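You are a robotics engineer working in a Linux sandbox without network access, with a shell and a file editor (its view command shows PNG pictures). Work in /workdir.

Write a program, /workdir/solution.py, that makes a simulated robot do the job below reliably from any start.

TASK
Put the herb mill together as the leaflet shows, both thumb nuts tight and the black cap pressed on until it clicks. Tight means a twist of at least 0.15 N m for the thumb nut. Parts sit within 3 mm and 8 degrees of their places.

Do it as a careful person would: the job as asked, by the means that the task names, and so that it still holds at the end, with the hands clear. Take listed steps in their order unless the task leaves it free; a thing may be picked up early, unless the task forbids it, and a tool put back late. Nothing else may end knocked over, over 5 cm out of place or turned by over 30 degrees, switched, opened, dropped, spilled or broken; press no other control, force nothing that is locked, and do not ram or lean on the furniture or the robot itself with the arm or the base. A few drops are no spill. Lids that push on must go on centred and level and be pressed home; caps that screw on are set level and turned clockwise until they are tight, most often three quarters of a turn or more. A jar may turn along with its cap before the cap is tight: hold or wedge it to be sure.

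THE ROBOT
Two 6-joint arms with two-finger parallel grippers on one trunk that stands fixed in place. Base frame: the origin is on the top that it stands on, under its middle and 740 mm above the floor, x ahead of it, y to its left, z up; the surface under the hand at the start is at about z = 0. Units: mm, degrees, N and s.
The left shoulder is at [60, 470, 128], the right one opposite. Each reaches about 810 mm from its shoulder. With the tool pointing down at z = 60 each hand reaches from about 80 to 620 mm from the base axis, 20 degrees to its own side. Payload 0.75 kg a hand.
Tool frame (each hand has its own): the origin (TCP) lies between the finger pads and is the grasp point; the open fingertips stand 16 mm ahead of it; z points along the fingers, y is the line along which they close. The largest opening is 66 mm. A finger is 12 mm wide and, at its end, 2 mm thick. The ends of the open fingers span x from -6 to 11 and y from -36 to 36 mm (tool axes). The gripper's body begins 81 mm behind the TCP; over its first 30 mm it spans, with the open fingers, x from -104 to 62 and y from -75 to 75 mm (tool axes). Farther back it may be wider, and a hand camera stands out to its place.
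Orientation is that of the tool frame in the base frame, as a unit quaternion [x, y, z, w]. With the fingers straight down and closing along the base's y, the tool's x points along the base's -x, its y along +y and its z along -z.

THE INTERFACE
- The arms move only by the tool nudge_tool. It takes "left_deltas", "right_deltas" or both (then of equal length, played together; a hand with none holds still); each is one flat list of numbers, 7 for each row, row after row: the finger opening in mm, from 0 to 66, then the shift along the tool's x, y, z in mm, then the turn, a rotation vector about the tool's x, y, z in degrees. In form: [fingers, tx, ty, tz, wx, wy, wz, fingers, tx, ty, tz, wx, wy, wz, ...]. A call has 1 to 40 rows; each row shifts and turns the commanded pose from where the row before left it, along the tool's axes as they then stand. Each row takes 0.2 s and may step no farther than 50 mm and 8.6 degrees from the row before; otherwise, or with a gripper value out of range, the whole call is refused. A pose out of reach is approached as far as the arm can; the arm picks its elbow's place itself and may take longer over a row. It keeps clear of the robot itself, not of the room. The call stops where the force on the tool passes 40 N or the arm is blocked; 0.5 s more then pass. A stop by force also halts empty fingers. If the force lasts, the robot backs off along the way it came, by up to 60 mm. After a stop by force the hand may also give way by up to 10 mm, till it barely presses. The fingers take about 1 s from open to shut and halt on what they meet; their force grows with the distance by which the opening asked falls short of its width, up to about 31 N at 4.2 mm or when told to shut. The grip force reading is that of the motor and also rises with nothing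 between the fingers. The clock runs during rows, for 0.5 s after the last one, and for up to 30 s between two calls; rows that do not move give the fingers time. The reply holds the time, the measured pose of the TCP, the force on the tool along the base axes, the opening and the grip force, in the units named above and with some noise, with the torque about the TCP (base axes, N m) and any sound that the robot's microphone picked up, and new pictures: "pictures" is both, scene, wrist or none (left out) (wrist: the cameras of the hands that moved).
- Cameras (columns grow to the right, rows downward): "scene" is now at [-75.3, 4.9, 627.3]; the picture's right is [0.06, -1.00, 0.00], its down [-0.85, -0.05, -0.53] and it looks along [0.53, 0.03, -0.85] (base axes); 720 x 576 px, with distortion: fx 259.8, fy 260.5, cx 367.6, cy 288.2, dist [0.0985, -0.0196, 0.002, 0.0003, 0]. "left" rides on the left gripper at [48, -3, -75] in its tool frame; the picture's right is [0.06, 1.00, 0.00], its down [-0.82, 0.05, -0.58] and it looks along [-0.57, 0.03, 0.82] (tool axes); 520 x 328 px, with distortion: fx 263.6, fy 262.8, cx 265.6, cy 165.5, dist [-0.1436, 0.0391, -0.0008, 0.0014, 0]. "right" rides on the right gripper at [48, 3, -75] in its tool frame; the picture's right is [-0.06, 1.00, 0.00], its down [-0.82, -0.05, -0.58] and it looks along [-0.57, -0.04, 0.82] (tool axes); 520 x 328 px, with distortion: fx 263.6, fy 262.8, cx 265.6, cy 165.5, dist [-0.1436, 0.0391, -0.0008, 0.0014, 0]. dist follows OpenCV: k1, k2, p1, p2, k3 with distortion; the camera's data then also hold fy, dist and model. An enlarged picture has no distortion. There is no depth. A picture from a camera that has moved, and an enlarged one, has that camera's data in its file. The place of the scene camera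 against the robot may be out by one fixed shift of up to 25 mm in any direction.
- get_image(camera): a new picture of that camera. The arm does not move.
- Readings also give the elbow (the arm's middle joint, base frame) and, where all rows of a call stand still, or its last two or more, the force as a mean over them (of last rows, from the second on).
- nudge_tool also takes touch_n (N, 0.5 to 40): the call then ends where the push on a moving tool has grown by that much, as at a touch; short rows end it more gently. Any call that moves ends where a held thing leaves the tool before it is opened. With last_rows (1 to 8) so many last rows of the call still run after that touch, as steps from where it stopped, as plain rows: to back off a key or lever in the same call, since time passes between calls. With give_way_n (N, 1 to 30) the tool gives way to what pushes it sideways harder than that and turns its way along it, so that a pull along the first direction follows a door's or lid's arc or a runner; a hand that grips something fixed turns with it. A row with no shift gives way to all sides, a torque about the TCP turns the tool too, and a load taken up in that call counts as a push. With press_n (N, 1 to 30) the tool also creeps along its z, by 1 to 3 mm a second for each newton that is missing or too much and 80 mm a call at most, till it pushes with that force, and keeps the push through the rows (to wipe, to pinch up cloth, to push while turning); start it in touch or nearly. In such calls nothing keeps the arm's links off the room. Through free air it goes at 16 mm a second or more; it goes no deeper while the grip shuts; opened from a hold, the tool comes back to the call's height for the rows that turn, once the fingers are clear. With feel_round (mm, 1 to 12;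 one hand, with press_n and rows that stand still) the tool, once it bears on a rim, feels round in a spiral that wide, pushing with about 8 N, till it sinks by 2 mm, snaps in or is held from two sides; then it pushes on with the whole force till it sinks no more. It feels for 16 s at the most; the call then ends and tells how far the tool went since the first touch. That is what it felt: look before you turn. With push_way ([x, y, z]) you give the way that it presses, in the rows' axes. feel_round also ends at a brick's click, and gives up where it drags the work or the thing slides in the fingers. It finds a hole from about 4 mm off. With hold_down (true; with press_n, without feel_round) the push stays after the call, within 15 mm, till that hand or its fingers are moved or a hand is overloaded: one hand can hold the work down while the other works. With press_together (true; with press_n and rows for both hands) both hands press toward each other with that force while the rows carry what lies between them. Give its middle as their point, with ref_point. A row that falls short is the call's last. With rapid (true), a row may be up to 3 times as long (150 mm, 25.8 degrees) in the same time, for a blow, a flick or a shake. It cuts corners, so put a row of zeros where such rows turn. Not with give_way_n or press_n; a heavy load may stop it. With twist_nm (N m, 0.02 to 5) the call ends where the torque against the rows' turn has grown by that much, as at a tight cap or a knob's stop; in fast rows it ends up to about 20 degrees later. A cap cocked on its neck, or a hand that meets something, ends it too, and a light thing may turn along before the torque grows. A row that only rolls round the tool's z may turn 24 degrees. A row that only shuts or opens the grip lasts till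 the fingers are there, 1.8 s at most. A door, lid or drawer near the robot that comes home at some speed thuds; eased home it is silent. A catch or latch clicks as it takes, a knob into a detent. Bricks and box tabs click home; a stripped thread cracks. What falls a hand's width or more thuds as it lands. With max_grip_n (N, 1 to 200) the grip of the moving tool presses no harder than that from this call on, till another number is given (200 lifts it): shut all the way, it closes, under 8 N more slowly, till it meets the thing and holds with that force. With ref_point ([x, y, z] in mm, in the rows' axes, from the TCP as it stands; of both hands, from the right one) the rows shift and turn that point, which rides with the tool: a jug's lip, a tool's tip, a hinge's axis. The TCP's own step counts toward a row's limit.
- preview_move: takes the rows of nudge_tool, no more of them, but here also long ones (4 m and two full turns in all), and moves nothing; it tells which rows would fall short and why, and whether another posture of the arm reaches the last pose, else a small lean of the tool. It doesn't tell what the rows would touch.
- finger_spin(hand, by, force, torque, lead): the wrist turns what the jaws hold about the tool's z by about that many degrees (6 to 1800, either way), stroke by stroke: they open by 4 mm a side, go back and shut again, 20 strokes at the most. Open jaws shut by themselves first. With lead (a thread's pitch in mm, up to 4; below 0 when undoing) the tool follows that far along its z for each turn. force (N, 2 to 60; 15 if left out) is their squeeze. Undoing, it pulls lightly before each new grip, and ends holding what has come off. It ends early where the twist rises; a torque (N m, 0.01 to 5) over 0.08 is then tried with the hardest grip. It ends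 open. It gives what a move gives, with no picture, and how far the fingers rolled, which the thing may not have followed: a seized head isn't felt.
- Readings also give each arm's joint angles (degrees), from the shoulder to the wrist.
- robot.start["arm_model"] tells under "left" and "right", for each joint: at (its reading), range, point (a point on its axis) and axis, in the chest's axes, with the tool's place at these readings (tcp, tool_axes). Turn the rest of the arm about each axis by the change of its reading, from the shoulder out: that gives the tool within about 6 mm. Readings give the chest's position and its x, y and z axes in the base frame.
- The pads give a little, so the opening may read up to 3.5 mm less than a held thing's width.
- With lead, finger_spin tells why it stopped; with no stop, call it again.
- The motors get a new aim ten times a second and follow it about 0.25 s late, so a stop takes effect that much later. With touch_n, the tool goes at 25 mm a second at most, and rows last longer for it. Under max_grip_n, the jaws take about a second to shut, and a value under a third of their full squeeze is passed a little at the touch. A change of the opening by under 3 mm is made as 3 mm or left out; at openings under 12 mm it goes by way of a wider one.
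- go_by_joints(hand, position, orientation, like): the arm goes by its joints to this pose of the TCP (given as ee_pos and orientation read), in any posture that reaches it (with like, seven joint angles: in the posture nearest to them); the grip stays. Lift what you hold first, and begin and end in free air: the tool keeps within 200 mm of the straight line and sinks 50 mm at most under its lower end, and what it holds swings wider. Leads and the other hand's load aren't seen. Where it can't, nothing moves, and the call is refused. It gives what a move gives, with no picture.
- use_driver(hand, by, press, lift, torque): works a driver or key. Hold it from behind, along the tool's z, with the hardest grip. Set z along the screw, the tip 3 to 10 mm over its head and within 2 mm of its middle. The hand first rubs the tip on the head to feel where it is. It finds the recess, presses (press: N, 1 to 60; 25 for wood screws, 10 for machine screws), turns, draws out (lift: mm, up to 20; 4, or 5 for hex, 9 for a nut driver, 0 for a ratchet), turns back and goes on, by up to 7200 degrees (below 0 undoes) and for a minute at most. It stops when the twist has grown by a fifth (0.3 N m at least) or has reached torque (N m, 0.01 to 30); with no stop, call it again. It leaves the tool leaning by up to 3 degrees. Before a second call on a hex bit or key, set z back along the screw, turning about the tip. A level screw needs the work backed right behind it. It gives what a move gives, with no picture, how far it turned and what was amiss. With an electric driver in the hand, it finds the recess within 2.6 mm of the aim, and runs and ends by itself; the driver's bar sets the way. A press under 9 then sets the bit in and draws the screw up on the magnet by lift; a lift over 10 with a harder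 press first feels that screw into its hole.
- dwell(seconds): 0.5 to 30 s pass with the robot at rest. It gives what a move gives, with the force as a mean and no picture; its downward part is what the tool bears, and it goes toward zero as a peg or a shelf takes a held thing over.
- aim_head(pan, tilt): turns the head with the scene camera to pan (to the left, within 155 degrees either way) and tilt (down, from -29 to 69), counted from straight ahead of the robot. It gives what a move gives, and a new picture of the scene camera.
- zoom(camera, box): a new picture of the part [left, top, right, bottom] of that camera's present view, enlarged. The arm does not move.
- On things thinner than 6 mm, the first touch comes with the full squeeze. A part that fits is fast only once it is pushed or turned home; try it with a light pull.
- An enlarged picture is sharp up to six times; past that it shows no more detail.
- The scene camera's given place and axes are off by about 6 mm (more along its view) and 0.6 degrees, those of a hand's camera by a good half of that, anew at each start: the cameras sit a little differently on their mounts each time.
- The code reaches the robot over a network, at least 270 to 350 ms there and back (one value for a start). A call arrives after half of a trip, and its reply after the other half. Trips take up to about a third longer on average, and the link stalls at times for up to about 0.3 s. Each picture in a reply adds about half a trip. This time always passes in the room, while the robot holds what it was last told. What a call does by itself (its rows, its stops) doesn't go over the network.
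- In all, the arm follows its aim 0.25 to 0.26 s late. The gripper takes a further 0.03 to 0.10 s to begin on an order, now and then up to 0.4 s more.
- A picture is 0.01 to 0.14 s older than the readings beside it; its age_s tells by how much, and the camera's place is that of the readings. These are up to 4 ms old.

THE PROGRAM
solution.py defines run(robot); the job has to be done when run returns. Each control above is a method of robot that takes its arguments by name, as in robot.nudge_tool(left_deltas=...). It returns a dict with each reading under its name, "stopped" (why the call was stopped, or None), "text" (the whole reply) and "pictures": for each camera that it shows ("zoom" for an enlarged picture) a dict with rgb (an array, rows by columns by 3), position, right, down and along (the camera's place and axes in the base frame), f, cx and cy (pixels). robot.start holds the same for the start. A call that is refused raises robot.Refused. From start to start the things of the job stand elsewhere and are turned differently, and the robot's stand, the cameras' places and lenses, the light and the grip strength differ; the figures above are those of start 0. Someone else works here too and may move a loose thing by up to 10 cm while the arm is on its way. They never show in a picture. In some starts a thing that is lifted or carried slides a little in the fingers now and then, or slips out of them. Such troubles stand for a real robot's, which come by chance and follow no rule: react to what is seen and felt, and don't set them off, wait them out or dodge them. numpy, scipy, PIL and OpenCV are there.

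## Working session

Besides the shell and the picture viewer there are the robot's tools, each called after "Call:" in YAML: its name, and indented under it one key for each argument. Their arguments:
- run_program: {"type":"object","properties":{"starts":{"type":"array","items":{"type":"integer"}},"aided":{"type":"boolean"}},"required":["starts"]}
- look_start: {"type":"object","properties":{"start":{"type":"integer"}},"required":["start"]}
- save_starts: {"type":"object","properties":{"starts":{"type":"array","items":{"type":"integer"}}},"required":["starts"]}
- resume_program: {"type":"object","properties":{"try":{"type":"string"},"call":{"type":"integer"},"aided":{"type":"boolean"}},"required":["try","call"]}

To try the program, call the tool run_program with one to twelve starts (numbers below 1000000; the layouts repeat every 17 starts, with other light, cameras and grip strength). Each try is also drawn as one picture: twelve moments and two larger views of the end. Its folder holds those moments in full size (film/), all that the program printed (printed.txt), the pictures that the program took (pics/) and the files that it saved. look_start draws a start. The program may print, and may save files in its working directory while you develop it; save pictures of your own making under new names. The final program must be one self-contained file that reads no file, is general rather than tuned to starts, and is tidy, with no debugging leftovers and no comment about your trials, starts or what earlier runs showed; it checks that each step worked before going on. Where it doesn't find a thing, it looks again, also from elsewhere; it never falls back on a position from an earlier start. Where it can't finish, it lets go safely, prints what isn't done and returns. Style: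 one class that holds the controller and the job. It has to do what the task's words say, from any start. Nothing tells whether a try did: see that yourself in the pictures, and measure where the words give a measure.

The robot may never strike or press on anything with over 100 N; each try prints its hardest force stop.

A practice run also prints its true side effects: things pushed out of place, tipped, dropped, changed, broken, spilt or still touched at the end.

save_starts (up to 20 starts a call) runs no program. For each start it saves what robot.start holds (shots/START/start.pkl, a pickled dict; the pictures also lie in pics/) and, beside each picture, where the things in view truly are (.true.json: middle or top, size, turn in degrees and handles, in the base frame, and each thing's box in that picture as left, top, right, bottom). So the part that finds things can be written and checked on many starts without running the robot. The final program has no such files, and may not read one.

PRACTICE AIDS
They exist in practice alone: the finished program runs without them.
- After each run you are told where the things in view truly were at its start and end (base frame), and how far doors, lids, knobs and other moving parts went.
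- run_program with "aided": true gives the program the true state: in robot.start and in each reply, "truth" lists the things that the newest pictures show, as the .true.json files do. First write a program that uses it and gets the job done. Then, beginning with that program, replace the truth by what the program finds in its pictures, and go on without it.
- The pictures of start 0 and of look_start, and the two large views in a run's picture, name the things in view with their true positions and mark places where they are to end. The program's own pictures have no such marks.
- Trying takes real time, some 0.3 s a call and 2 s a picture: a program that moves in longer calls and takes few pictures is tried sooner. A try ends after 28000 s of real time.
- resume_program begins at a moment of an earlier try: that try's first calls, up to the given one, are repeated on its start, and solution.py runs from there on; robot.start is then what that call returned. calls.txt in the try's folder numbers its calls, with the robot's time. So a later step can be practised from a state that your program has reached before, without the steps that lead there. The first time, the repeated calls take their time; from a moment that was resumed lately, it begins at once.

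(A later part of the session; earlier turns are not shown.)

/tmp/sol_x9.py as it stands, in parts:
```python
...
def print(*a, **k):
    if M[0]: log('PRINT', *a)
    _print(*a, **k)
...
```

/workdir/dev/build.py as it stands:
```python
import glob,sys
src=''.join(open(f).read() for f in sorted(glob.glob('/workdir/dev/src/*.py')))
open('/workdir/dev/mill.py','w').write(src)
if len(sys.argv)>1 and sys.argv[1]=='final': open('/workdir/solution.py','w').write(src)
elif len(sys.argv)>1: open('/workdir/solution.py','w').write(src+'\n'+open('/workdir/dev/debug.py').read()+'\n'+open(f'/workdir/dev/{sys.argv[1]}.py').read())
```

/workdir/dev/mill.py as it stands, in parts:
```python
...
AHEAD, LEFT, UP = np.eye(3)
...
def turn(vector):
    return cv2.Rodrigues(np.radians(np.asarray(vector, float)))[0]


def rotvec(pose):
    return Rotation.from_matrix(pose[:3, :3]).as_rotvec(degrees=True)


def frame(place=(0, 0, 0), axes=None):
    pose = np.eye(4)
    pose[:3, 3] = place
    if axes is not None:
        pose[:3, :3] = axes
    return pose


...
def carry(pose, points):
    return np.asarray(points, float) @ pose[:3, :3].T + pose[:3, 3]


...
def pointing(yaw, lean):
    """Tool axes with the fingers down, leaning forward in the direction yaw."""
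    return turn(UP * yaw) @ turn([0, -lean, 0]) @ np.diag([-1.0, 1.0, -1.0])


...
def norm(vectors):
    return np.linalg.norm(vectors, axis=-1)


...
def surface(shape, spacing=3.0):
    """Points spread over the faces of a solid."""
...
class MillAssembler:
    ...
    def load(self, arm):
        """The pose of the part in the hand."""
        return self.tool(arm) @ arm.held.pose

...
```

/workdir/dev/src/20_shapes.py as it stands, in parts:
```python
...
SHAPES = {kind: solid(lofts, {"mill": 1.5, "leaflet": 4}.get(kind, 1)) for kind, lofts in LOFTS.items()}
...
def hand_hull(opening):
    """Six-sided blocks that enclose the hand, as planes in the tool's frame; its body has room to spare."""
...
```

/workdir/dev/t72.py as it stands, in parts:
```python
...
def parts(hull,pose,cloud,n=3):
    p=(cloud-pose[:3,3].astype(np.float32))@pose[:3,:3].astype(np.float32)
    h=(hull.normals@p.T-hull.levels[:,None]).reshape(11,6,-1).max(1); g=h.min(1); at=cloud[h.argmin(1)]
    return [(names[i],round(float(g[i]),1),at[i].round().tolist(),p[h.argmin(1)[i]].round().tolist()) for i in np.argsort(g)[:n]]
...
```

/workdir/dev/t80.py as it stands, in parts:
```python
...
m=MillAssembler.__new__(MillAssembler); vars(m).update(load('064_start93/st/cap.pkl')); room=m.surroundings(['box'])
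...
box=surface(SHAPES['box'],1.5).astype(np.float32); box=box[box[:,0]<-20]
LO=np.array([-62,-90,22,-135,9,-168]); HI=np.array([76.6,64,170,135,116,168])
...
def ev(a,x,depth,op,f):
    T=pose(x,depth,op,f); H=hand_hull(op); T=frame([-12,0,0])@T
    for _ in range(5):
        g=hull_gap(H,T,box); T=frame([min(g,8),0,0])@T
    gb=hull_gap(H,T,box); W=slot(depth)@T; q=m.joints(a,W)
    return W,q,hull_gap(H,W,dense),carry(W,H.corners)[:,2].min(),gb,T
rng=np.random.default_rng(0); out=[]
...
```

```bash
cd /workdir/dev; nproc; python3 build.py; time python3 t82.py; cat t72.py | head -20; cat h.py
```

```text
2
2.9266090393066406
[y0 lean 42 s0.95 d8 c52]
  -28: g3.7 twist 0.0 [ 72.2  -0.  134.8  64.5  39.3  95.8]
  -22: g4.1 twist 0.0 [ 72.8  -0.6 135.6  65.6  36.4  95.3]
  -16: g4.4 twist 0.0 [ 73.5  -1.1 136.4  66.7  33.4  94.7]
  -10: g4.7 twist 0.0 [ 74.3  -1.5 137.1  67.9  30.4  94.2]
  -4: g4.2 twist 0.0 [ 75.1  -1.7 137.7  69.2  27.3  93.6]
  2: g4.2 twist 0.0 [ 75.8  -1.7 137.9  70.4  24.7  93. ]
  8: g3.1 twist 0.1 [ 75.8  -1.5 138.   71.1  23.3  92.3]
  14: g2.4 twist 2.4 [ 75.8  -0.7 138.   73.5  22.2  90. ]
  20: g1.3 twist 4.5 [ 75.8   0.1 137.9  75.8  21.1  87.7]
  26: g-1.2 twist 6.7 [ 75.8   0.8 137.7  77.9  20.   85.6]
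  32: g-4.3 twist 8.7 [ 75.8   1.6 137.5  79.9  18.8  83.7]
  38: g-6.3 twist 9.6 [ 75.8   2.1 137.4  81.3  17.5  82.5]
  44: g-6.4 twist 7.8 [ 75.8   1.8 137.5  81.6  15.8  82.2]
[y-14 lean 49 s1.00 d8 c55]
  -28: g2.6 twist 0.0 [ 71.7   2.2 136.5  78.4  40.2  82.4]
  -22: g3.2 twist 0.0 [ 72.3   1.7 137.4  80.7  37.4  80.6]
  -16: g3.0 twist 0.0 [ 73.    1.3 138.2  83.3  34.6  78.6]
  -10: g3.4 twist 0.0 [ 73.8   0.9 139.   86.2  31.7  76.2]
  -4: g3.1 twist 0.0 [ 74.7   0.8 139.5  89.6  28.9  73.5]
  2: g3.8 twist 0.0 [ 75.3   0.8 139.8  92.8  26.5  70.9]
  8: g1.8 twist 0.0 [ 75.5   1.  139.9  94.9  25.   68.8]
  14: g0.8 twist 1.9 [ 75.8   1.7 139.9  98.6  23.8  65.1]
  20: g-1.0 twist 4.1 [ 75.8   2.6 139.7 101.8  23.1  61.7]
  26: g-2.6 twist 6.3 [ 75.8   3.4 139.5 104.7  22.4  58.5]
  32: g-5.8 twist 8.4 [ 75.8   4.3 139.2 107.8  21.7  55.2]
  38: g-9.1 twist 9.2 [ 75.8   4.8 139.1 110.6  20.7  52.4]
  44: g-11.4 twist 7.5 [ 75.8   4.6 139.2 113.2  19.3  50. ]
[y-14 lean 49 s1.00 d8 c55]
  -28: g2.6 twist 0.0 [ 71.7   2.2 136.5  78.4  40.2 -97.6]
  -22: g3.2 twist 0.0 [ 72.3   1.7 137.4  80.7  37.4 -99.4]
  -16: g3.0 twist 0.0 [  73.     1.3  138.2   83.3   34.6 -101.4]
  -10: g3.4 twist 0.0 [  73.8    0.9  139.    86.2   31.7 -103.8]
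  -4: g3.1 twist 0.0 [  74.7    0.8  139.5   89.6   28.9 -106.5]
  2: g3.8 twist 0.0 [  75.3    0.8  139.8   92.8   26.5 -109.1]
  8: g1.8 twist 0.0 [  75.5    1.   139.9   94.9   25.  -111.2]
  14: g0.8 twist 1.9 [  75.8    1.7  139.9   98.6   23.8 -114.9]
  20: g-1.0 twist 4.1 [  75.8    2.6  139.7  101.8   23.1 -118.3]
  26: g-2.6 twist 6.3 [  75.8    3.4  139.5  104.7   22.4 -121.5]
  32: g-5.8 twist 8.4 [  75.8    4.3  139.2  107.8   21.7 -124.8]
  38: g-9.1 twist 9.2 [  75.8    4.8  139.1  110.6   20.7 -127.6]
  44: g-11.4 twist 7.5 [  75.8    4.6  139.2  113.2   19.3 -130. ]
NOPUSH 20
NOPUSH 34
NOPUSH 42
NOPUSH 50
NOPUSH 70
14 [ 77.9   7.1 134.   74.   41.9  91.2] [-0.58 -0.49 -0.65] [('rail', 4.6, [-54.0, 68.0, 67.0], [-30.0, -81.0, -105.0]), ('base', 23.2, [-54.0, 68.0, 61.0], [-34.0, -84.0, -101.0])] box [('f1', 0.2, [-36.0, 29.0, 38.0], [-12.0, -49.0, -32.0])] back45 10.8 71.3
20 [ 76.7   7.3 133.7  73.1  42.7  91.1] [-0.58 -0.49 -0.65] [('rail', 1.0, [-54.0, 63.0, 67.0], [-27.0, -78.0, -100.0]), ('base', 18.8, [-54.0, 59.0, 67.0], [-23.0, -79.0, -98.0])] box [('f1', 0.2, [-36.0, 29.0, 38.0], [-12.0, -49.0, -32.0])] back45 11.5 70.2
28 [ 75.8   7.1 133.3  70.8  42.4  88.9] [-0.57 -0.48 -0.67] [('rail', -2.1, [-54.0, 55.0, 67.0], [-24.0, -75.0, -90.0]), ('base', 13.0, [-54.0, 68.0, 61.0], [-38.0, -72.0, -92.0])] box [('f1', 0.2, [-36.0, 29.0, 38.0], [-14.0, -49.0, -31.0])] back45 7.8 69.4
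36 [ 75.8   6.3 133.3  66.9  40.2  83.6] [-0.53 -0.47 -0.7 ] [('rail', 0.9, [-54.0, 47.0, 67.0], [-28.0, -72.0, -79.0]), ('base', 6.9, [-54.0, 55.0, 67.0], [-33.0, -68.0, -83.0])] box [('f1', -0.1, [-36.0, 29.0, 38.0], [-18.0, -48.0, -30.0])] back45 10.0 69.7
44 [ 75.8   5.2 133.1  60.1  37.   75.6] [-0.46 -0.45 -0.76] [('base', 4.7, [-54.0, 36.0, 67.0], [-31.0, -66.0, -64.0]), ('f1', 7.9, [-54.0, 40.0, 61.0], [-37.0, -64.0, -61.0])] box [('f1', 0.2, [-36.0, 23.0, 38.0], [-20.0, -45.0, -23.0])] back45 10.7 70.4
52 [ 75.8   4.1 132.5  48.4  32.6  65.1] [-0.35 -0.42 -0.84] [('rail', 0.5, [-26.0, 26.0, 124.0], [-24.0, -77.0, -103.0]), ('f1', 3.8, [-54.0, 28.0, 67.0], [-34.0, -51.0, -47.0])] box [('f2', 0.6, [-52.0, 3.0, 24.0], [-7.0, -37.0, 11.0])] back45 11.1 71.5
60 [ 75.8   3.8 132.   42.6  31.   61.2] [-0.3  -0.41 -0.86] [('rail', -2.2, [-31.0, 19.0, 126.0], [-24.0, -74.0, -96.0]), ('f1', 3.7, [-54.0, 15.0, 67.0], [-30.0, -53.0, -37.0])] box [('f2', 0.2, [-52.0, 2.0, 27.0], [-6.0, -37.0, 9.0])] back45 8.0 72.0
70 [ 75.8   3.5 131.4  34.3  29.1  56.7] [-0.22 -0.39 -0.89] [('rail', -1.4, [-37.0, 6.0, 124.0], [-25.0, -75.0, -83.0]), ('back', 2.5, [5.0, 70.0, 96.0], [-83.0, -19.0, -92.0])] box [('f2', 0.5, [-52.0, 2.0, 27.0], [-7.0, -36.0, 10.0])] back45 5.2 72.8
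78 [ 75.8   3.4 130.6  26.8  28.   53.6] [-0.16 -0.38 -0.91] [('f1', 1.5, [-54.0, 15.0, 67.0], [-23.0, -37.0, -28.0]), ('rail', 2.1, [-37.0, 6.0, 126.0], [-29.0, -69.0, -81.0])] box [('f2', 0.6, [-52.0, 2.0, 27.0], [-7.0, -34.0, 11.0])] back45 6.4 73.4
82 [ 76.4   3.3 130.   19.5  27.1  52.1] [-0.11 -0.36 -0.93] [('f1', 1.4, [-54.0, 12.0, 67.0], [-22.0, -36.0, -25.0]), ('back', 3.0, [3.0, 37.0, 124.0], [-72.0, -31.0, -93.0])] box [('f2', 0.5, [-52.0, 2.0, 27.0], [-7.0, -33.0, 11.0])] back45 8.1 74.6
85 [ 77.4   3.3 129.4  11.4  26.6  51.4] [-0.04 -0.35 -0.94] [('f1', 2.2, [-54.0, 9.0, 67.0], [-21.0, -35.0, -23.0]), ('f1', 3.8, [-31.0, 76.0, 58.0], [-30.0, 35.0, -39.0])] box [('f2', 0.8, [-52.0, 0.0, 27.0], [-7.0, -34.0, 12.0])] back45 3.1 76.2
88 [ 78.4   3.3 128.6   3.5  26.6  50.9] [ 0.01 -0.34 -0.94] [('f1', -1.8, [-28.0, 76.0, 58.0], [-22.0, 40.0, -35.0]), ('back', 1.4, [5.0, 16.0, 144.0], [-83.0, -29.0, -95.0])] box [('f2', 0.5, [-52.0, 0.0, 27.0], [-6.0, -33.0, 12.0])] back45 -0.1 77.8
92 [ 79.    3.5 127.8  -3.6  27.   50. ] [ 0.07 -0.33 -0.94] [('f1', -5.4, [-24.0, 76.0, 58.0], [-12.0, 43.0, -32.0]), ('back', -1.9, [-3.0, 16.0, 149.0], [-76.0, -21.0, -97.0])] box [('f2', 0.6, [-52.0, 0.0, 27.0], [-5.0, -33.0, 13.0])] back45 -1.8 79.0
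96 [ 79.    3.7 127.3  -7.1  27.3  48.9] [ 0.1  -0.32 -0.94] [('back', -6.0, [5.0, 7.0, 161.0], [-86.0, -22.0, -103.0]), ('f1', -5.6, [-16.0, 76.0, 67.0], [-13.0, 45.0, -39.0])] box [('f2', 0.1, [-52.0, -1.0, 25.0], [-5.0, -33.0, 16.0])] back45 -1.8 79.2
from h import *
names=['f1','f2','base','rail']*2+['cam','back','wrist']
def parts(hull,pose,cloud,n=3):
    p=(cloud-pose[:3,3].astype(np.float32))@pose[:3,:3].astype(np.float32)
    h=(hull.normals@p.T-hull.levels[:,None]).reshape(11,6,-1).max(1); g=h.min(1); at=cloud[h.argmin(1)]
    return [(names[i],round(float(g[i]),1),at[i].round().tolist(),p[h.argmin(1)[i]].round().tolist()) for i in np.argsort(g)[:n]]
if __name__=='__main__':
 for run,calls in (('064_start127',(669,678,679,697,714,723,725,790,795,840,841)),('064_start93',(591,592,652,668,669))):
  for c in calls:
    m=MillAssembler.__new__(MillAssembler); vars(m).update(load('%s/st/%d.pkl'%(run,c))); a=m.arms[0]
    room=m.surroundings(); T=m.tool(a)
    print(run,c,a.q.round(),T[:3,3].round(1),T[:3,2].round(2),T[:3,1].round(2),parts(hand_hull(7),T,room.cloud),'box',round(m.load_gap('box',m.load(a),room),1), 'loc',difference(a.local,HOME).round(1))
# offline helper: from h import *
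import sys; sys.path.insert(0,'/workdir/dev')
exec(open('/workdir/dev/mill.py').read()); exec(open('/workdir/dev/debug.py').read())
from mont import mont
def load(p): return pickle.load(open('/workdir/runs/'+p if p.endswith('.pkl') else '/workdir/runs/'+p+'/data.pkl','rb'))
import glob
class Fake:
    Refused=Exception
def offline(layout):
    """a controller with true things, no robot"""
    D=load(glob.glob('/workdir/runs/01[89]_start%d'%layout)[0].split('/')[-1]); r=Fake(); r.start=pickle.load(open('/workdir/shots/%d/start.pkl'%layout,'rb'))
    m=MillAssembler(r); m.base=frame(np.r_[-mill_xy(D['base']),0]); m.things=dict(mill=Record(kind='mill',pose=HOME),**true_things(D['truth0'],D['base']))
    m.things.setdefault('spindle rest',Record(kind='rest',pose=frame([70,-160,0]))); m.things.setdefault('leaflet',Record(kind='leaflet',pose=frame([287,0,0])))
    for a in m.arms: a.q=PARKED.copy()
    return m
real	0m23.875s
user	0m41.816s
sys	0m0.221s
```

```bash
cd /workdir; cat runs/067_start8/printed.txt | tail -20; ls runs/067_start8 | head -30; echo; tail -40 runs/066_start93/log.txt | cut -c1-220; cat runs/066_start93/printed.txt
```

```text
[ 79.   4. 135.  65.  35.  82.] [ 24. 109.  41.] left hand would fall short: row 1 (row 1: the arm would meet the robot's body; short by 17.0 mm and 3.0 degrees; no clear posture reaches the last pose from here; it does with the tool turned by [-12.0, 9.0, 2.0] degrees about the base axes)
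[ 80.   4. 135.  65.  35.  82.] [ 18. 109.  41.] left hand would fall short: row 1 (row 1: the arm would meet the robot's body; short by 25.0 mm and 4.0 degrees; no clear posture reaches the last pose from here; it does with the tool turned by [-12.0, 9.0, 2.0] degrees about the base axes)
[ 82.   4. 135.  65.  35.  82.] [  6. 111.  41.] left hand would fall short: row 1 (row 1: the arm would meet the robot's body; short by 42.0 mm and 7.0 degrees; no clear posture reaches the last pose from here; it does with the tool turned by [-12.0, 9.0, 2.0] degrees about the base axes)
[ 85.   4. 135.  65.  35.  82.] [-13. 114.  41.] left hand would fall short: row 1 (row 1: the arm would meet the robot's body; short by 66.0 mm and 10.0 degrees; no clear posture reaches the last pose from here; it does with the tool turned by [-22.0, 20.0, 4.0] degrees about the base axes)
[ 74. -10. 120.  20.  40.  55.] [126.  82. 166.] every row is in reach
[ 76. -10. 120.  20.  40.  55.] [112.  80. 166.] every row is in reach
[ 77. -10. 120.  20.  40.  55.] [105.  79. 166.] every row is in reach
[ 78. -10. 120.  20.  40.  55.] [ 98.  78. 166.] left hand would fall short: row 1 (row 1: the arm would meet the robot's body; short by 10.0 mm and 1.0 degrees; no clear posture reaches the last pose from here; it does with the tool turned by [-15.0, 3.0, 0.0] degrees about the base axes)
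[ 79. -10. 120.  20.  40.  55.] [ 92.  78. 166.] left hand would fall short: row 1 (row 1: the arm would meet the robot's body; short by 17.0 mm and 2.0 degrees; no clear posture reaches the last pose from here; it does with the tool turned by [-15.0, 3.0, 0.0] degrees about the base axes)
[ 80. -10. 120.  20.  40.  55.] [ 85.  77. 166.] left hand would fall short: row 1 (row 1: the arm would meet the robot's body; short by 24.0 mm and 3.0 degrees; no clear posture reaches the last pose from here; it does with the tool turned by [-15.0, 3.0, 0.0] degrees about the base axes)
[ 82. -10. 120.  20.  40.  55.] [ 71.  77. 166.] left hand would fall short: row 1 (row 1: the arm would meet the robot's body; short by 39.0 mm and 5.0 degrees; no clear posture reaches the last pose from here; it does with the tool turned by [-8.0, 11.0, -6.0] degrees about the base axes)
[ 85. -10. 120.  20.  40.  55.] [ 50.  77. 166.] left hand would fall short: row 1 (row 1: the arm would meet the robot's body; short by 60.0 mm and 7.0 degrees; no clear posture reaches the last pose from here; it does with the tool turned by [-7.0, 12.0, -6.0] degrees about the base axes)
[ 74.  10. 100.   0.  60.   0.] [178.  59. 114.] every row is in reach
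[ 76.  10. 100.   0.  60.   0.] [163.  55. 114.] every row is in reach
[ 77.  10. 100.   0.  60.   0.] [156.  54. 114.] every row is in reach
[ 78.  10. 100.   0.  60.   0.] [149.  52. 114.] left hand would fall short: row 1 (row 1: the arm would meet the robot's body; short by 13.0 mm and 4.0 degrees; no clear posture reaches the last pose from here; it does with the tool turned by [-3.0, 14.0, -3.0] degrees about the base axes)
[ 79.  10. 100.   0.  60.   0.] [142.  51. 114.] left hand would fall short: row 1 (row 1: the arm would meet the robot's body; short by 22.0 mm and 7.0 degrees; no clear posture reaches the last pose from here; it does with the tool turned by [-3.0, 15.0, -3.0] degrees about the base axes)
[ 80.  10. 100.   0.  60.   0.] [134.  49. 114.] left hand would fall short: row 1 (row 1: the arm would meet the robot's body; short by 32.0 mm and 10.0 degrees; no clear posture reaches the last pose from here; it does with the tool turned by [-3.0, 15.0, -3.0] degrees about the base axes)
[ 82.  10. 100.   0.  60.   0.] [119.  47. 114.] left hand would fall short: row 1 (row 1: the arm would meet the robot's body; short by 49.0 mm and 14.0 degrees; no clear posture reaches the last pose from here; it does with the tool turned by [-2.0, 15.0, -3.0] degrees about the base axes)
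[ 85.  10. 100.   0.  60.   0.] [ 97.  44. 114.] left hand would fall short: row 1 (row 1: the arm would meet the robot's body; short by 74.0 mm and 22.0 degrees; no clear posture reaches the last pose from here; it does with the tool turned by [-3.0, 29.0, -5.0] degrees about the base axes)
calls.txt
film
film.png
log.txt
pics
printed.txt
solution.py

restored 064_start93/st/cap
gap -13.678370332668237 [-141.41   57.52  384.86]
gap -15.393592454737359
gap -37.49429698982124 [-64.18  16.26 324.16]
gap -39.80431488328179
```

```bash
cd /workdir/dev; cat > t83.py <<'E'
import os; os.environ['OMP_NUM_THREADS']='1'; os.environ['OPENBLAS_NUM_THREADS']='1'
from t80 import *
import sys
a=m.arms[0]
dense=np.concatenate([carry(t.pose,surface(SHAPES[t.kind],3)) for n,t in m.things.items() if n in m.fitted+['mill']]).astype(np.float32)
dense=dense[dense[:,0]<25]
import t80; t80.dense=dense
t80.box=t80.box[::2]
HI[0]=76.0
for depth in map(float,sys.argv[1:]):
  t=time.time(); out=[]
  while time.time()-t<40:
    op=int(rng.choice([0,66])); f=rng.choice([-1,1])
    R=turn([0,rng.uniform(-5,40),0])@pointing(-90,rng.uniform(10,65))@turn(UP*rng.uniform(0,360))
    x=np.r_[rotvec(frame(axes=R@np.diag([-1.,1,-1]))),0,0]
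    def c(x):
        W,q,g,low,gb,T=ev(a,x,depth,op,f)
        return -min(g,low,15)+3*np.maximum(0,np.r_[LO-q,q-HI]).sum()+5*abs(gb)+2*max(0,norm(x[3:5])-4)
    if c(x)>15: continue
    r=minimize(c,x,method='Nelder-Mead',options=dict(maxfev=150,initial_simplex=np.r_[[x],x+np.diag([8,8,8,3,3])]))
    W,q,g,low,gb,T=ev(a,r.x,depth,op,f); out.append((round(r.fun,1),op,f,r.x[3:].round(),q.round(),round(low),W[:3,2].round(2),W[:3,0].round(2),[p[:3] for p in parts(hand_hull(op),W,dense,1)]))
  print('depth',depth,len(out))
  for op in (0,66):
    for o in sorted([o for o in out if o[1]==op],key=lambda o:o[0])[:4]: print('  ',*o)
E
(python3 t83.py 16 45 72 > /tmp/a.txt &) ; python3 t83.py 30 60 85 > /tmp/b.txt; sleep 3; cat /tmp/a.txt /tmp/b.txt
```

```text
left [ 7.23  1.42 -1.38 -1.45 -0.19  0.16  4.    2.28  0.28  1.77  1.09 -6.56  0.08 -0.34  0.04]
right [ 3.9  -5.47 -1.16 -0.41  0.06  0.28  1.66  0.88 -1.    0.43  5.67  4.6   0.05 -0.02 -0.02]
depth 16.0 49
   -8.6 0 -1 [3. 3.] [ 76.  12. 145. 118.  45. 164.] 11 [-0.44 -0.76 -0.47] [ 0.72  0.02 -0.7 ] [('wrist', 11.1, [-54.0, 60.0, 67.0])]
   -6.4 0 -1 [3. 2.] [ 76.   8. 140.  96.  35. 121.] 24 [-0.44 -0.65 -0.61] [ 0.76 -0.64  0.14] [('wrist', 7.2, [-52.0, 69.0, 67.0])]
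   -6.2 0 -1 [4. 2.] [ 76.  13. 145. 118.  48. 159.] 9 [-0.46 -0.76 -0.45] [ 0.74 -0.05 -0.67] [('cam', 8.9, [-54.0, 76.0, 58.0])]
   -6.1 0 1 [3. 3.] [ 76.   8. 142. 105.  36. 109.] 19 [-0.42 -0.7  -0.58] [ 0.74 -0.63  0.22] [('wrist', 7.1, [-54.0, 71.0, 67.0])]
   -10.0 66 1 [3. 3.] [  77.    8.  132.   61.   44. -120.] 26 [-0.57 -0.38 -0.73] [ 0.6   0.42 -0.68] [('wrist', 14.9, [-54.0, 47.0, 67.0])]
   -9.4 66 -1 [1. 4.] [ 77.   7. 137.  76.  39.  45.] 18 [-0.55 -0.5  -0.67] [-0.56 -0.37  0.74] [('back', 14.8, [-54.0, 76.0, 58.0])]
   -8.3 66 1 [2. 3.] [  77.    8.  128.   53.   47. -108.] 27 [-0.57 -0.31 -0.76] [ 0.58  0.5  -0.64] [('rail', 12.8, [-54.0, 3.0, 67.0])]
   -7.7 66 -1 [-1.  4.] [ 77.   7. 134.  66.  41.  61.] 28 [-0.55 -0.43 -0.71] [-0.53 -0.48  0.7 ] [('rail', 13.2, [-54.0, 13.0, 67.0])]
depth 45.0 41
   -8.2 0 1 [3. 2.] [ 76.   5. 141. 100.  26.  23.] 17 [-0.28 -0.69 -0.67] [-0.6  -0.42  0.68] [('f1', 8.2, [-54.0, 58.0, 60.0])]
   -7.9 0 -1 [2. 2.] [ 76.   5. 141. 100.  25.  26.] 17 [-0.27 -0.69 -0.67] [-0.56 -0.45  0.69] [('rail', 7.9, [-29.0, 21.0, 112.0])]
   -7.2 0 -1 [0. 4.] [  76.    5.  142.  106.   26. -155.] 26 [-0.26 -0.72 -0.65] [ 0.49  0.48 -0.73] [('rail', 7.2, [-54.0, 68.0, 67.0])]
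   -6.9 0 1 [2. 1.] [ 76.   5. 141. 100.  25.  31.] 17 [-0.26 -0.69 -0.67] [-0.5  -0.5   0.71] [('rail', 6.9, [-54.0, 68.0, 67.0])]
   -8.1 66 -1 [2. 3.] [ 76.   3. 136.  60.  29.  46.] 8 [-0.35 -0.49 -0.8 ] [-0.8  -0.29  0.53] [('f1', 8.2, [-54.0, 20.0, 67.0])]
   -7.7 66 -1 [3. 2.] [ 76.   7. 148. 135.  43. 106.] 27 [-0.24 -0.88 -0.41] [ 0.96 -0.27  0.03] [('f1', 7.7, [-54.0, 60.0, 58.0])]
   -6.2 66 -1 [ 1. -1.] [ 76.   5. 139.  78.  31.  40.] 10 [-0.41 -0.55 -0.73] [-0.65 -0.39  0.66] [('base', 6.7, [-54.0, 34.0, 67.0])]
   -5.3 66 -1 [2. 2.] [ 76.   3. 139. 106.  25. 156.] 26 [-0.23 -0.76 -0.61] [ 0.96 -0.08 -0.27] [('cam', 5.3, [-25.0, 50.0, 67.0])]
depth 72.0 41
   -1.3 0 -1 [0. 3.] [ 76.   3. 141. 105.  16. -90.] 26 [-0.11 -0.7  -0.7 ] [-0.52  0.64 -0.56] [('base', 1.4, [-54.0, 55.0, 67.0])]
   -0.2 0 -1 [1. 3.] [ 76.   4. 130.  41.  23.  46.] 28 [-0.17 -0.5  -0.85] [-0.97 -0.09  0.25] [('f1', 0.2, [-54.0, 50.0, 67.0])]
   0.4 0 1 [ 3. -0.] [  76.    5.  145.  133.   23. -132.] 22 [-0.08 -0.78 -0.63] [-0.33  0.61 -0.72] [('base', -0.4, [-54.0, 55.0, 67.0])]
   1.6 0 1 [3. 2.] [ 76.   3. 143. 120.  19. 147.] 26 [-0.1  -0.74 -0.67] [ 0.96  0.09 -0.25] [('cam', -1.6, [-17.0, 76.0, 67.0])]
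   -5.2 66 -1 [-1.  4.] [ 76.   4. 130.  27.  29.  51.] 5 [-0.18 -0.37 -0.91] [-0.98  0.02  0.18] [('back', 5.3, [3.0, 36.0, 114.0])]
   -4.6 66 1 [3. 3.] [ 66.  14. 149. 135.  59. -62.] 7 [-0.2  -0.95 -0.26] [-0.95  0.12  0.27] [('rail', 4.6, [-30.0, 76.0, 67.0])]
   -3.3 66 -1 [1. 4.] [ 76.   3. 131.  27.  27.  45.] 3 [-0.15 -0.39 -0.91] [-0.99  0.11  0.12] [('back', 3.6, [0.0, 36.0, 119.0])]
   -3.3 66 1 [3. 2.] [ 65.  16. 149. 135.  61. -55.] 3 [-0.19 -0.95 -0.24] [-0.91  0.08  0.41] [('f1', 3.3, [-24.0, 20.0, 105.0])]
left [ 7.23  1.42 -1.38 -1.45 -0.19  0.16  4.    2.28  0.28  1.77  1.09 -6.56  0.08 -0.34  0.04]
right [ 3.9  -5.47 -1.16 -0.41  0.06  0.28  1.66  0.88 -1.    0.43  5.67  4.6   0.05 -0.02 -0.02]
depth 30.0 45
   -10.0 0 -1 [ 4. -1.] [ 76.  11. 148. 129.  43. 156.] 10 [-0.32 -0.82 -0.48] [ 0.75  0.1  -0.66] [('wrist', 10.3, [-46.0, 76.0, 67.0])]
   -10.0 0 1 [2. 3.] [  76.    7.  142.  106.   33. -165.] 24 [-0.37 -0.71 -0.6 ] [ 0.59  0.33 -0.74] [('wrist', 10.2, [-49.0, 76.0, 67.0])]
   -8.2 0 -1 [3. 3.] [  76.    6.  138.   85.   30. -133.] 25 [-0.38 -0.62 -0.69] [ 0.47  0.51 -0.72] [('rail', 8.3, [-54.0, 50.0, 67.0])]
   -8.2 0 1 [3. 2.] [ 76.   8. 145. 117.  36. 100.] 14 [-0.34 -0.76 -0.55] [ 0.8  -0.54  0.25] [('rail', 8.5, [-54.0, 76.0, 58.0])]
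   -11.6 66 -1 [3. 2.] [ 77.   6. 138.  97.  37. 135.] 28 [-0.46 -0.69 -0.55] [ 0.84 -0.54 -0.02] [('wrist', 15.0, [-54.0, 58.0, 67.0])]
   -11.2 66 -1 [3. 3.] [ 76.   5. 139. 100.  36. 135.] 28 [-0.43 -0.72 -0.55] [ 0.87 -0.49 -0.04] [('wrist', 14.6, [-54.0, 65.0, 67.0])]
   -10.0 66 1 [1. 2.] [  76.    7.  131.   58.   42. -112.] 26 [-0.52 -0.39 -0.76] [ 0.56  0.51 -0.65] [('f1', 11.1, [-54.0, 31.0, 58.0])]
   -9.8 66 1 [3. 3.] [  76.    5.  137.   71.   36. -129.] 21 [-0.49 -0.49 -0.72] [ 0.58  0.43 -0.69] [('rail', 11.8, [-54.0, 25.0, 67.0])]
depth 60.0 40
   -3.3 0 -1 [3. 3.] [ 76.   5. 147. 134.  29. -54.] 19 [-0.14 -0.8  -0.58] [-0.98  0.03  0.19] [('back', 3.4, [2.0, 71.0, 96.0])]
   -2.9 0 -1 [2. 3.] [ 76.   4. 145. 125.  24.  75.] 21 [-0.15 -0.77 -0.62] [ 0.59 -0.57  0.56] [('rail', 2.9, [-17.0, 76.0, 67.0])]
   -2.2 0 1 [2. 2.] [ 76.   6. 147. 135.  31. -72.] 18 [-0.14 -0.81 -0.56] [-0.98  0.2  -0.04] [('back', 2.2, [2.0, 71.0, 96.0])]
   -1.2 0 -1 [-2.  1.] [ 76.   5. 144. 121.  25. 114.] 25 [-0.19 -0.76 -0.62] [ 0.94 -0.32  0.11] [('rail', 1.2, [-51.0, 76.0, 67.0])]
   -3.3 66 -1 [1. 4.] [ 76.   7. 123.  44.  38. 154.] 29 [-0.38 -0.42 -0.82] [ 0.46 -0.86  0.22] [('base', 3.4, [-54.0, 42.0, 67.0])]
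   -3.3 66 -1 [-0.  3.] [ 76.   3. 136.  52.  25.  46.] 3 [-0.27 -0.48 -0.84] [-0.88 -0.23  0.41] [('rail', 3.3, [-33.0, 17.0, 124.0])]
   -3.2 66 1 [4. 1.] [ 75.   5. 147. 135.  37. -70.] 27 [-0.17 -0.87 -0.46] [-0.98  0.2  -0.01] [('f1', 3.2, [-54.0, 63.0, 58.0])]
   -2.8 66 -1 [1. 4.] [ 76.   7. 124.  46.  37. 157.] 29 [-0.38 -0.45 -0.81] [ 0.54 -0.82  0.2 ] [('f1', 2.9, [-54.0, 6.0, 67.0])]
depth 85.0 38
   2.9 0 -1 [1. 4.] [ 76.   2. 139.  96.  11. -83.] 27 [-0.05 -0.67 -0.74] [-0.49  0.66 -0.57] [('f1', -2.9, [-54.0, 23.0, 67.0])]
   3.4 0 1 [3. 3.] [ 76.   3. 132.  37.  17. 133.] 27 [-0.08 -0.53 -0.84] [ 0.09 -0.85  0.52] [('rail', -3.4, [2.0, 71.0, 96.0])]
   3.6 0 1 [3. 2.] [ 76.   2. 138.  83.  10. -97.] 26 [-0.05 -0.65 -0.76] [-0.03  0.76 -0.65] [('f1', -3.6, [-54.0, 65.0, 62.0])]
   3.8 0 1 [3. 3.] [  76.    2.  139.   89.   10. -104.] 26 [-0.05 -0.66 -0.75] [-0.02  0.75 -0.66] [('rail', -3.8, [0.0, 72.0, 96.0])]
   -2.4 66 -1 [3. 3.] [ 76.   3. 132.  17.  23.  38.] 3 [-0.04 -0.4  -0.92] [-0.95  0.3  -0.09] [('f1', 2.4, [-54.0, 9.0, 67.0])]
   1.7 66 1 [ 0. -4.] [ 68.  11. 147. 135.  49. -68.] 14 [-0.16 -0.92 -0.36] [-0.99  0.13  0.11] [('f1', -1.7, [-50.0, 45.0, 29.0])]
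   3.9 66 1 [3. 3.] [  76.    3.  132.   28.   25. -118.] 4 [-0.14 -0.41 -0.9 ] [ 0.95  0.19 -0.24] [('f1', -3.9, [-54.0, 13.0, 67.0])]
   4.3 66 -1 [0. 4.] [ 72.   3. 142. 103.  11. -76.] -4 [-0.   -0.65 -0.76] [-0.73  0.52 -0.45] [('base', -4.2, [-9.0, 76.0, 62.0])]
```

```bash
cd /workdir/dev; python3 -c "
import pickle
s=pickle.load(open('/workdir/shots/8/start.pkl','rb'))
for j in s['arm_model']['left']['joints'] if 'joints' in s['arm_model']['left'] else s['arm_model']['left'].items(): print(j)
"; grep -n "JOINT_HIGH\|JOINT_LOW" src/*.py; cat x17.py; head -30 /workdir/runs/067_start8/printed.txt | cut -c1-260
```

```text
('at', [55.48, 45.13, 0.0, 15.26, 0.1, 120.83, 55.02])
('range', [[-175.0, 175.0], [-104.0, 70.0], [0.0, 0.0], [2.0, 178.0], [-175.0, 175.0], [-105.0, 126.0], [-175.0, 175.0]])
('point', [[60.0, 470.0, -48.0], [60.0, 470.0, 0.0], [60.0, 470.0, 0.0], [204.3, 260.2, 169.5], [302.8, 116.9, 268.3], [352.1, 45.3, 317.7], [350.7, 47.1, 213.0]])
('axis', [[0.0, 0.0, -1.0], [0.8239, 0.5667, 0.0], [0.0, 0.0, 0.0], [0.8239, 0.5667, 0.0], [-0.4927, 0.7163, -0.494], [0.8244, 0.566, -0.0015], [0.0133, -0.0168, 0.9998]])
('slides', [False, False, False, False, False, False, False])
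('tcp', [349.5, 48.7, 118.0])
('tool_axes', [[-0.9999, 0.008, 0.0127], [0.0082, 0.9998, 0.0167], [-0.0125, 0.0168, -0.9998]])
src/40_arm.py:8:JOINT_LOW = np.array([-62, -90, 22, -100, 15, -168])
src/40_arm.py:9:JOINT_HIGH = np.array([76, 64, 170, 100, 116, 168])
src/40_arm.py:46:    room = np.minimum(q - JOINT_LOW, JOINT_HIGH - q)
src/40_arm.py:52:    return max(0.0, np.max(JOINT_LOW - q), np.max(q - JOINT_HIGH))
src/85_rest.py:35:        room = JOINT_HIGH[0] - self.joints(arm, np.array(tools))[:, 0]
def run(robot):
    m=Debug(robot); a=m.arms[0]
    m.take_up_aim(a)
    for base in (np.array([70.,-1,139,82,20,82]),np.array([70.,2.2,132,12,23,55]),np.array([70.,4,135,65,35,82]),np.array([70.,-10,120,20,40,55]),np.array([70.,10,100,0,60,0])):
        for q1 in (74,76,77,78,79,80,82,85):
            q=base.copy(); q[0]=q1; pose=chain('left',q).pose
            step=inverse(a.aim)@pose
            try: r=robot.preview_move(left_deltas=[66,*step[:3,3].tolist(),*rotvec(step).tolist()]); t=r['text']
            except robot.Refused as e: t='REF '+str(e)
            print(q,pose[:3,3].round(),t[:260].replace('\n',' | '))
[ 74.  -1. 139.  82.  20.  82.] [98. 92. 60.] every row is in reach
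[ 76.  -1. 139.  82.  20.  82.] [85. 91. 60.] every row is in reach
[ 77.  -1. 139.  82.  20.  82.] [78. 91. 60.] every row is in reach
[ 78.  -1. 139.  82.  20.  82.] [72. 91. 60.] left hand would fall short: row 1 (row 1: the arm would meet the robot's body; short by 7.0 mm and 2.0 degrees; no clear posture reaches the last pose from here; it does with the tool turned by [-15.0, 3.0, 1.0] de
[ 79.  -1. 139.  82.  20.  82.] [65. 90. 60.] left hand would fall short: row 1 (row 1: the arm would meet the robot's body; short by 12.0 mm and 3.0 degrees; no clear posture reaches the last pose from here; it does with the tool turned by [-15.0, 4.0, 1.0] d
[ 80.  -1. 139.  82.  20.  82.] [58. 90. 60.] left hand would fall short: row 1 (row 1: the arm would meet the robot's body; short by 18.0 mm and 4.0 degrees; no clear posture reaches the last pose from here; it does with the tool turned by [-9.0, 10.0, -6.0] 
[ 82.  -1. 139.  82.  20.  82.] [45. 91. 60.] left hand would fall short: row 1 (row 1: the arm would meet the robot's body; short by 29.0 mm and 7.0 degrees; no clear posture reaches the last pose from here; it does with the tool turned by [-8.0, 11.0, -6.0] 
[ 85.  -1. 139.  82.  20.  82.] [25. 92. 60.] left hand would fall short: row 1 (row 1: the arm would meet the robot's body; short by 47.0 mm and 10.0 degrees; no clear posture reaches the last pose from here; it does with the tool turned by [-8.0, 11.0, -6.0]
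[ 74.    2.2 132.   12.   23.   55. ] [145. 115.  33.] every row is in reach
[ 76.    2.2 132.   12.   23.   55. ] [132. 112.  33.] every row is in reach
[ 77.    2.2 132.   12.   23.   55. ] [126. 111.  33.] every row is in reach
[ 78.    2.2 132.   12.   23.   55. ] [120. 110.  33.] left hand would fall short: row 1 (row 1: the arm would meet the robot's body; short by 10.0 mm and 1.0 degrees; no clear posture reaches the last pose from here; it does with the tool turned by [-15.0, 3.
[ 79.    2.2 132.   12.   23.   55. ] [114. 109.  33.] left hand would fall short: row 1 (row 1: the arm would meet the robot's body; short by 19.0 mm and 2.0 degrees; no clear posture reaches the last pose from here; it does with the tool turned by [-15.0, 3.
[ 80.    2.2 132.   12.   23.   55. ] [107. 108.  33.] left hand would fall short: row 1 (row 1: the arm would meet the robot's body; short by 28.0 mm and 2.0 degrees; no clear posture reaches the last pose from here; it does with the tool turned by [-15.0, 4.
[ 82.    2.2 132.   12.   23.   55. ] [ 95. 107.  33.] left hand would fall short: row 1 (row 1: the arm would meet the robot's body; short by 44.0 mm and 4.0 degrees; no clear posture reaches the last pose from here; it does with the tool turned by [-7.0, 12.
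[ 85.    2.2 132.   12.   23.   55. ] [ 76. 105.  33.] left hand would fall short: row 1 (row 1: the arm would meet the robot's body; short by 67.0 mm and 6.0 degrees; no clear posture reaches the last pose from here; it does with the tool turned by [-6.0, 13.
[ 74.   4. 135.  65.  35.  82.] [ 56. 107.  41.] every row is in reach
[ 76.   4. 135.  65.  35.  82.] [ 43. 107.  41.] every row is in reach
[ 77.   4. 135.  65.  35.  82.] [ 37. 108.  41.] every row is in reach
[ 78.   4. 135.  65.  35.  82.] [ 31. 108.  41.] left hand would fall short: row 1 (row 1: the arm would meet the robot's body; short by 10.0 mm and 2.0 degrees; no clear posture reaches the last pose from here; it does with the tool turned by [-12.0, 9.0, 2.0
[ 79.   4. 135.  65.  35.  82.] [ 24. 109.  41.] left hand would fall short: row 1 (row 1: the arm would meet the robot's body; short by 17.0 mm and 3.0 degrees; no clear posture reaches the last pose from here; it does with the tool turned by [-12.0, 9.0, 2.0
[ 80.   4. 135.  65.  35.  82.] [ 18. 109.  41.] left hand would fall short: row 1 (row 1: the arm would meet the robot's body; short by 25.0 mm and 4.0 degrees; no clear posture reaches the last pose from here; it does with the tool turned by [-12.0, 9.0, 2.0
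[ 82.   4. 135.  65.  35.  82.] [  6. 111.  41.] left hand would fall short: row 1 (row 1: the arm would meet the robot's body; short by 42.0 mm and 7.0 degrees; no clear posture reaches the last pose from here; it does with the tool turned by [-12.0, 9.0, 2.0
[ 85.   4. 135.  65.  35.  82.] [-13. 114.  41.] left hand would fall short: row 1 (row 1: the arm would meet the robot's body; short by 66.0 mm and 10.0 degrees; no clear posture reaches the last pose from here; it does with the tool turned by [-22.0, 20.0, 4
[ 74. -10. 120.  20.  40.  55.] [126.  82. 166.] every row is in reach
[ 76. -10. 120.  20.  40.  55.] [112.  80. 166.] every row is in reach
[ 77. -10. 120.  20.  40.  55.] [105.  79. 166.] every row is in reach
[ 78. -10. 120.  20.  40.  55.] [ 98.  78. 166.] left hand would fall short: row 1 (row 1: the arm would meet the robot's body; short by 10.0 mm and 1.0 degrees; no clear posture reaches the last pose from here; it does with the tool turned by [-15.0, 3.0, 0.0
[ 79. -10. 120.  20.  40.  55.] [ 92.  78. 166.] left hand would fall short: row 1 (row 1: the arm would meet the robot's body; short by 17.0 mm and 2.0 degrees; no clear posture reaches the last pose from here; it does with the tool turned by [-15.0, 3.0, 0.0
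[ 80. -10. 120.  20.  40.  55.] [ 85.  77. 166.] left hand would fall short: row 1 (row 1: the arm would meet the robot's body; short by 24.0 mm and 3.0 degrees; no clear posture reaches the last pose from here; it does with the tool turned by [-15.0, 3.0, 0.0
```

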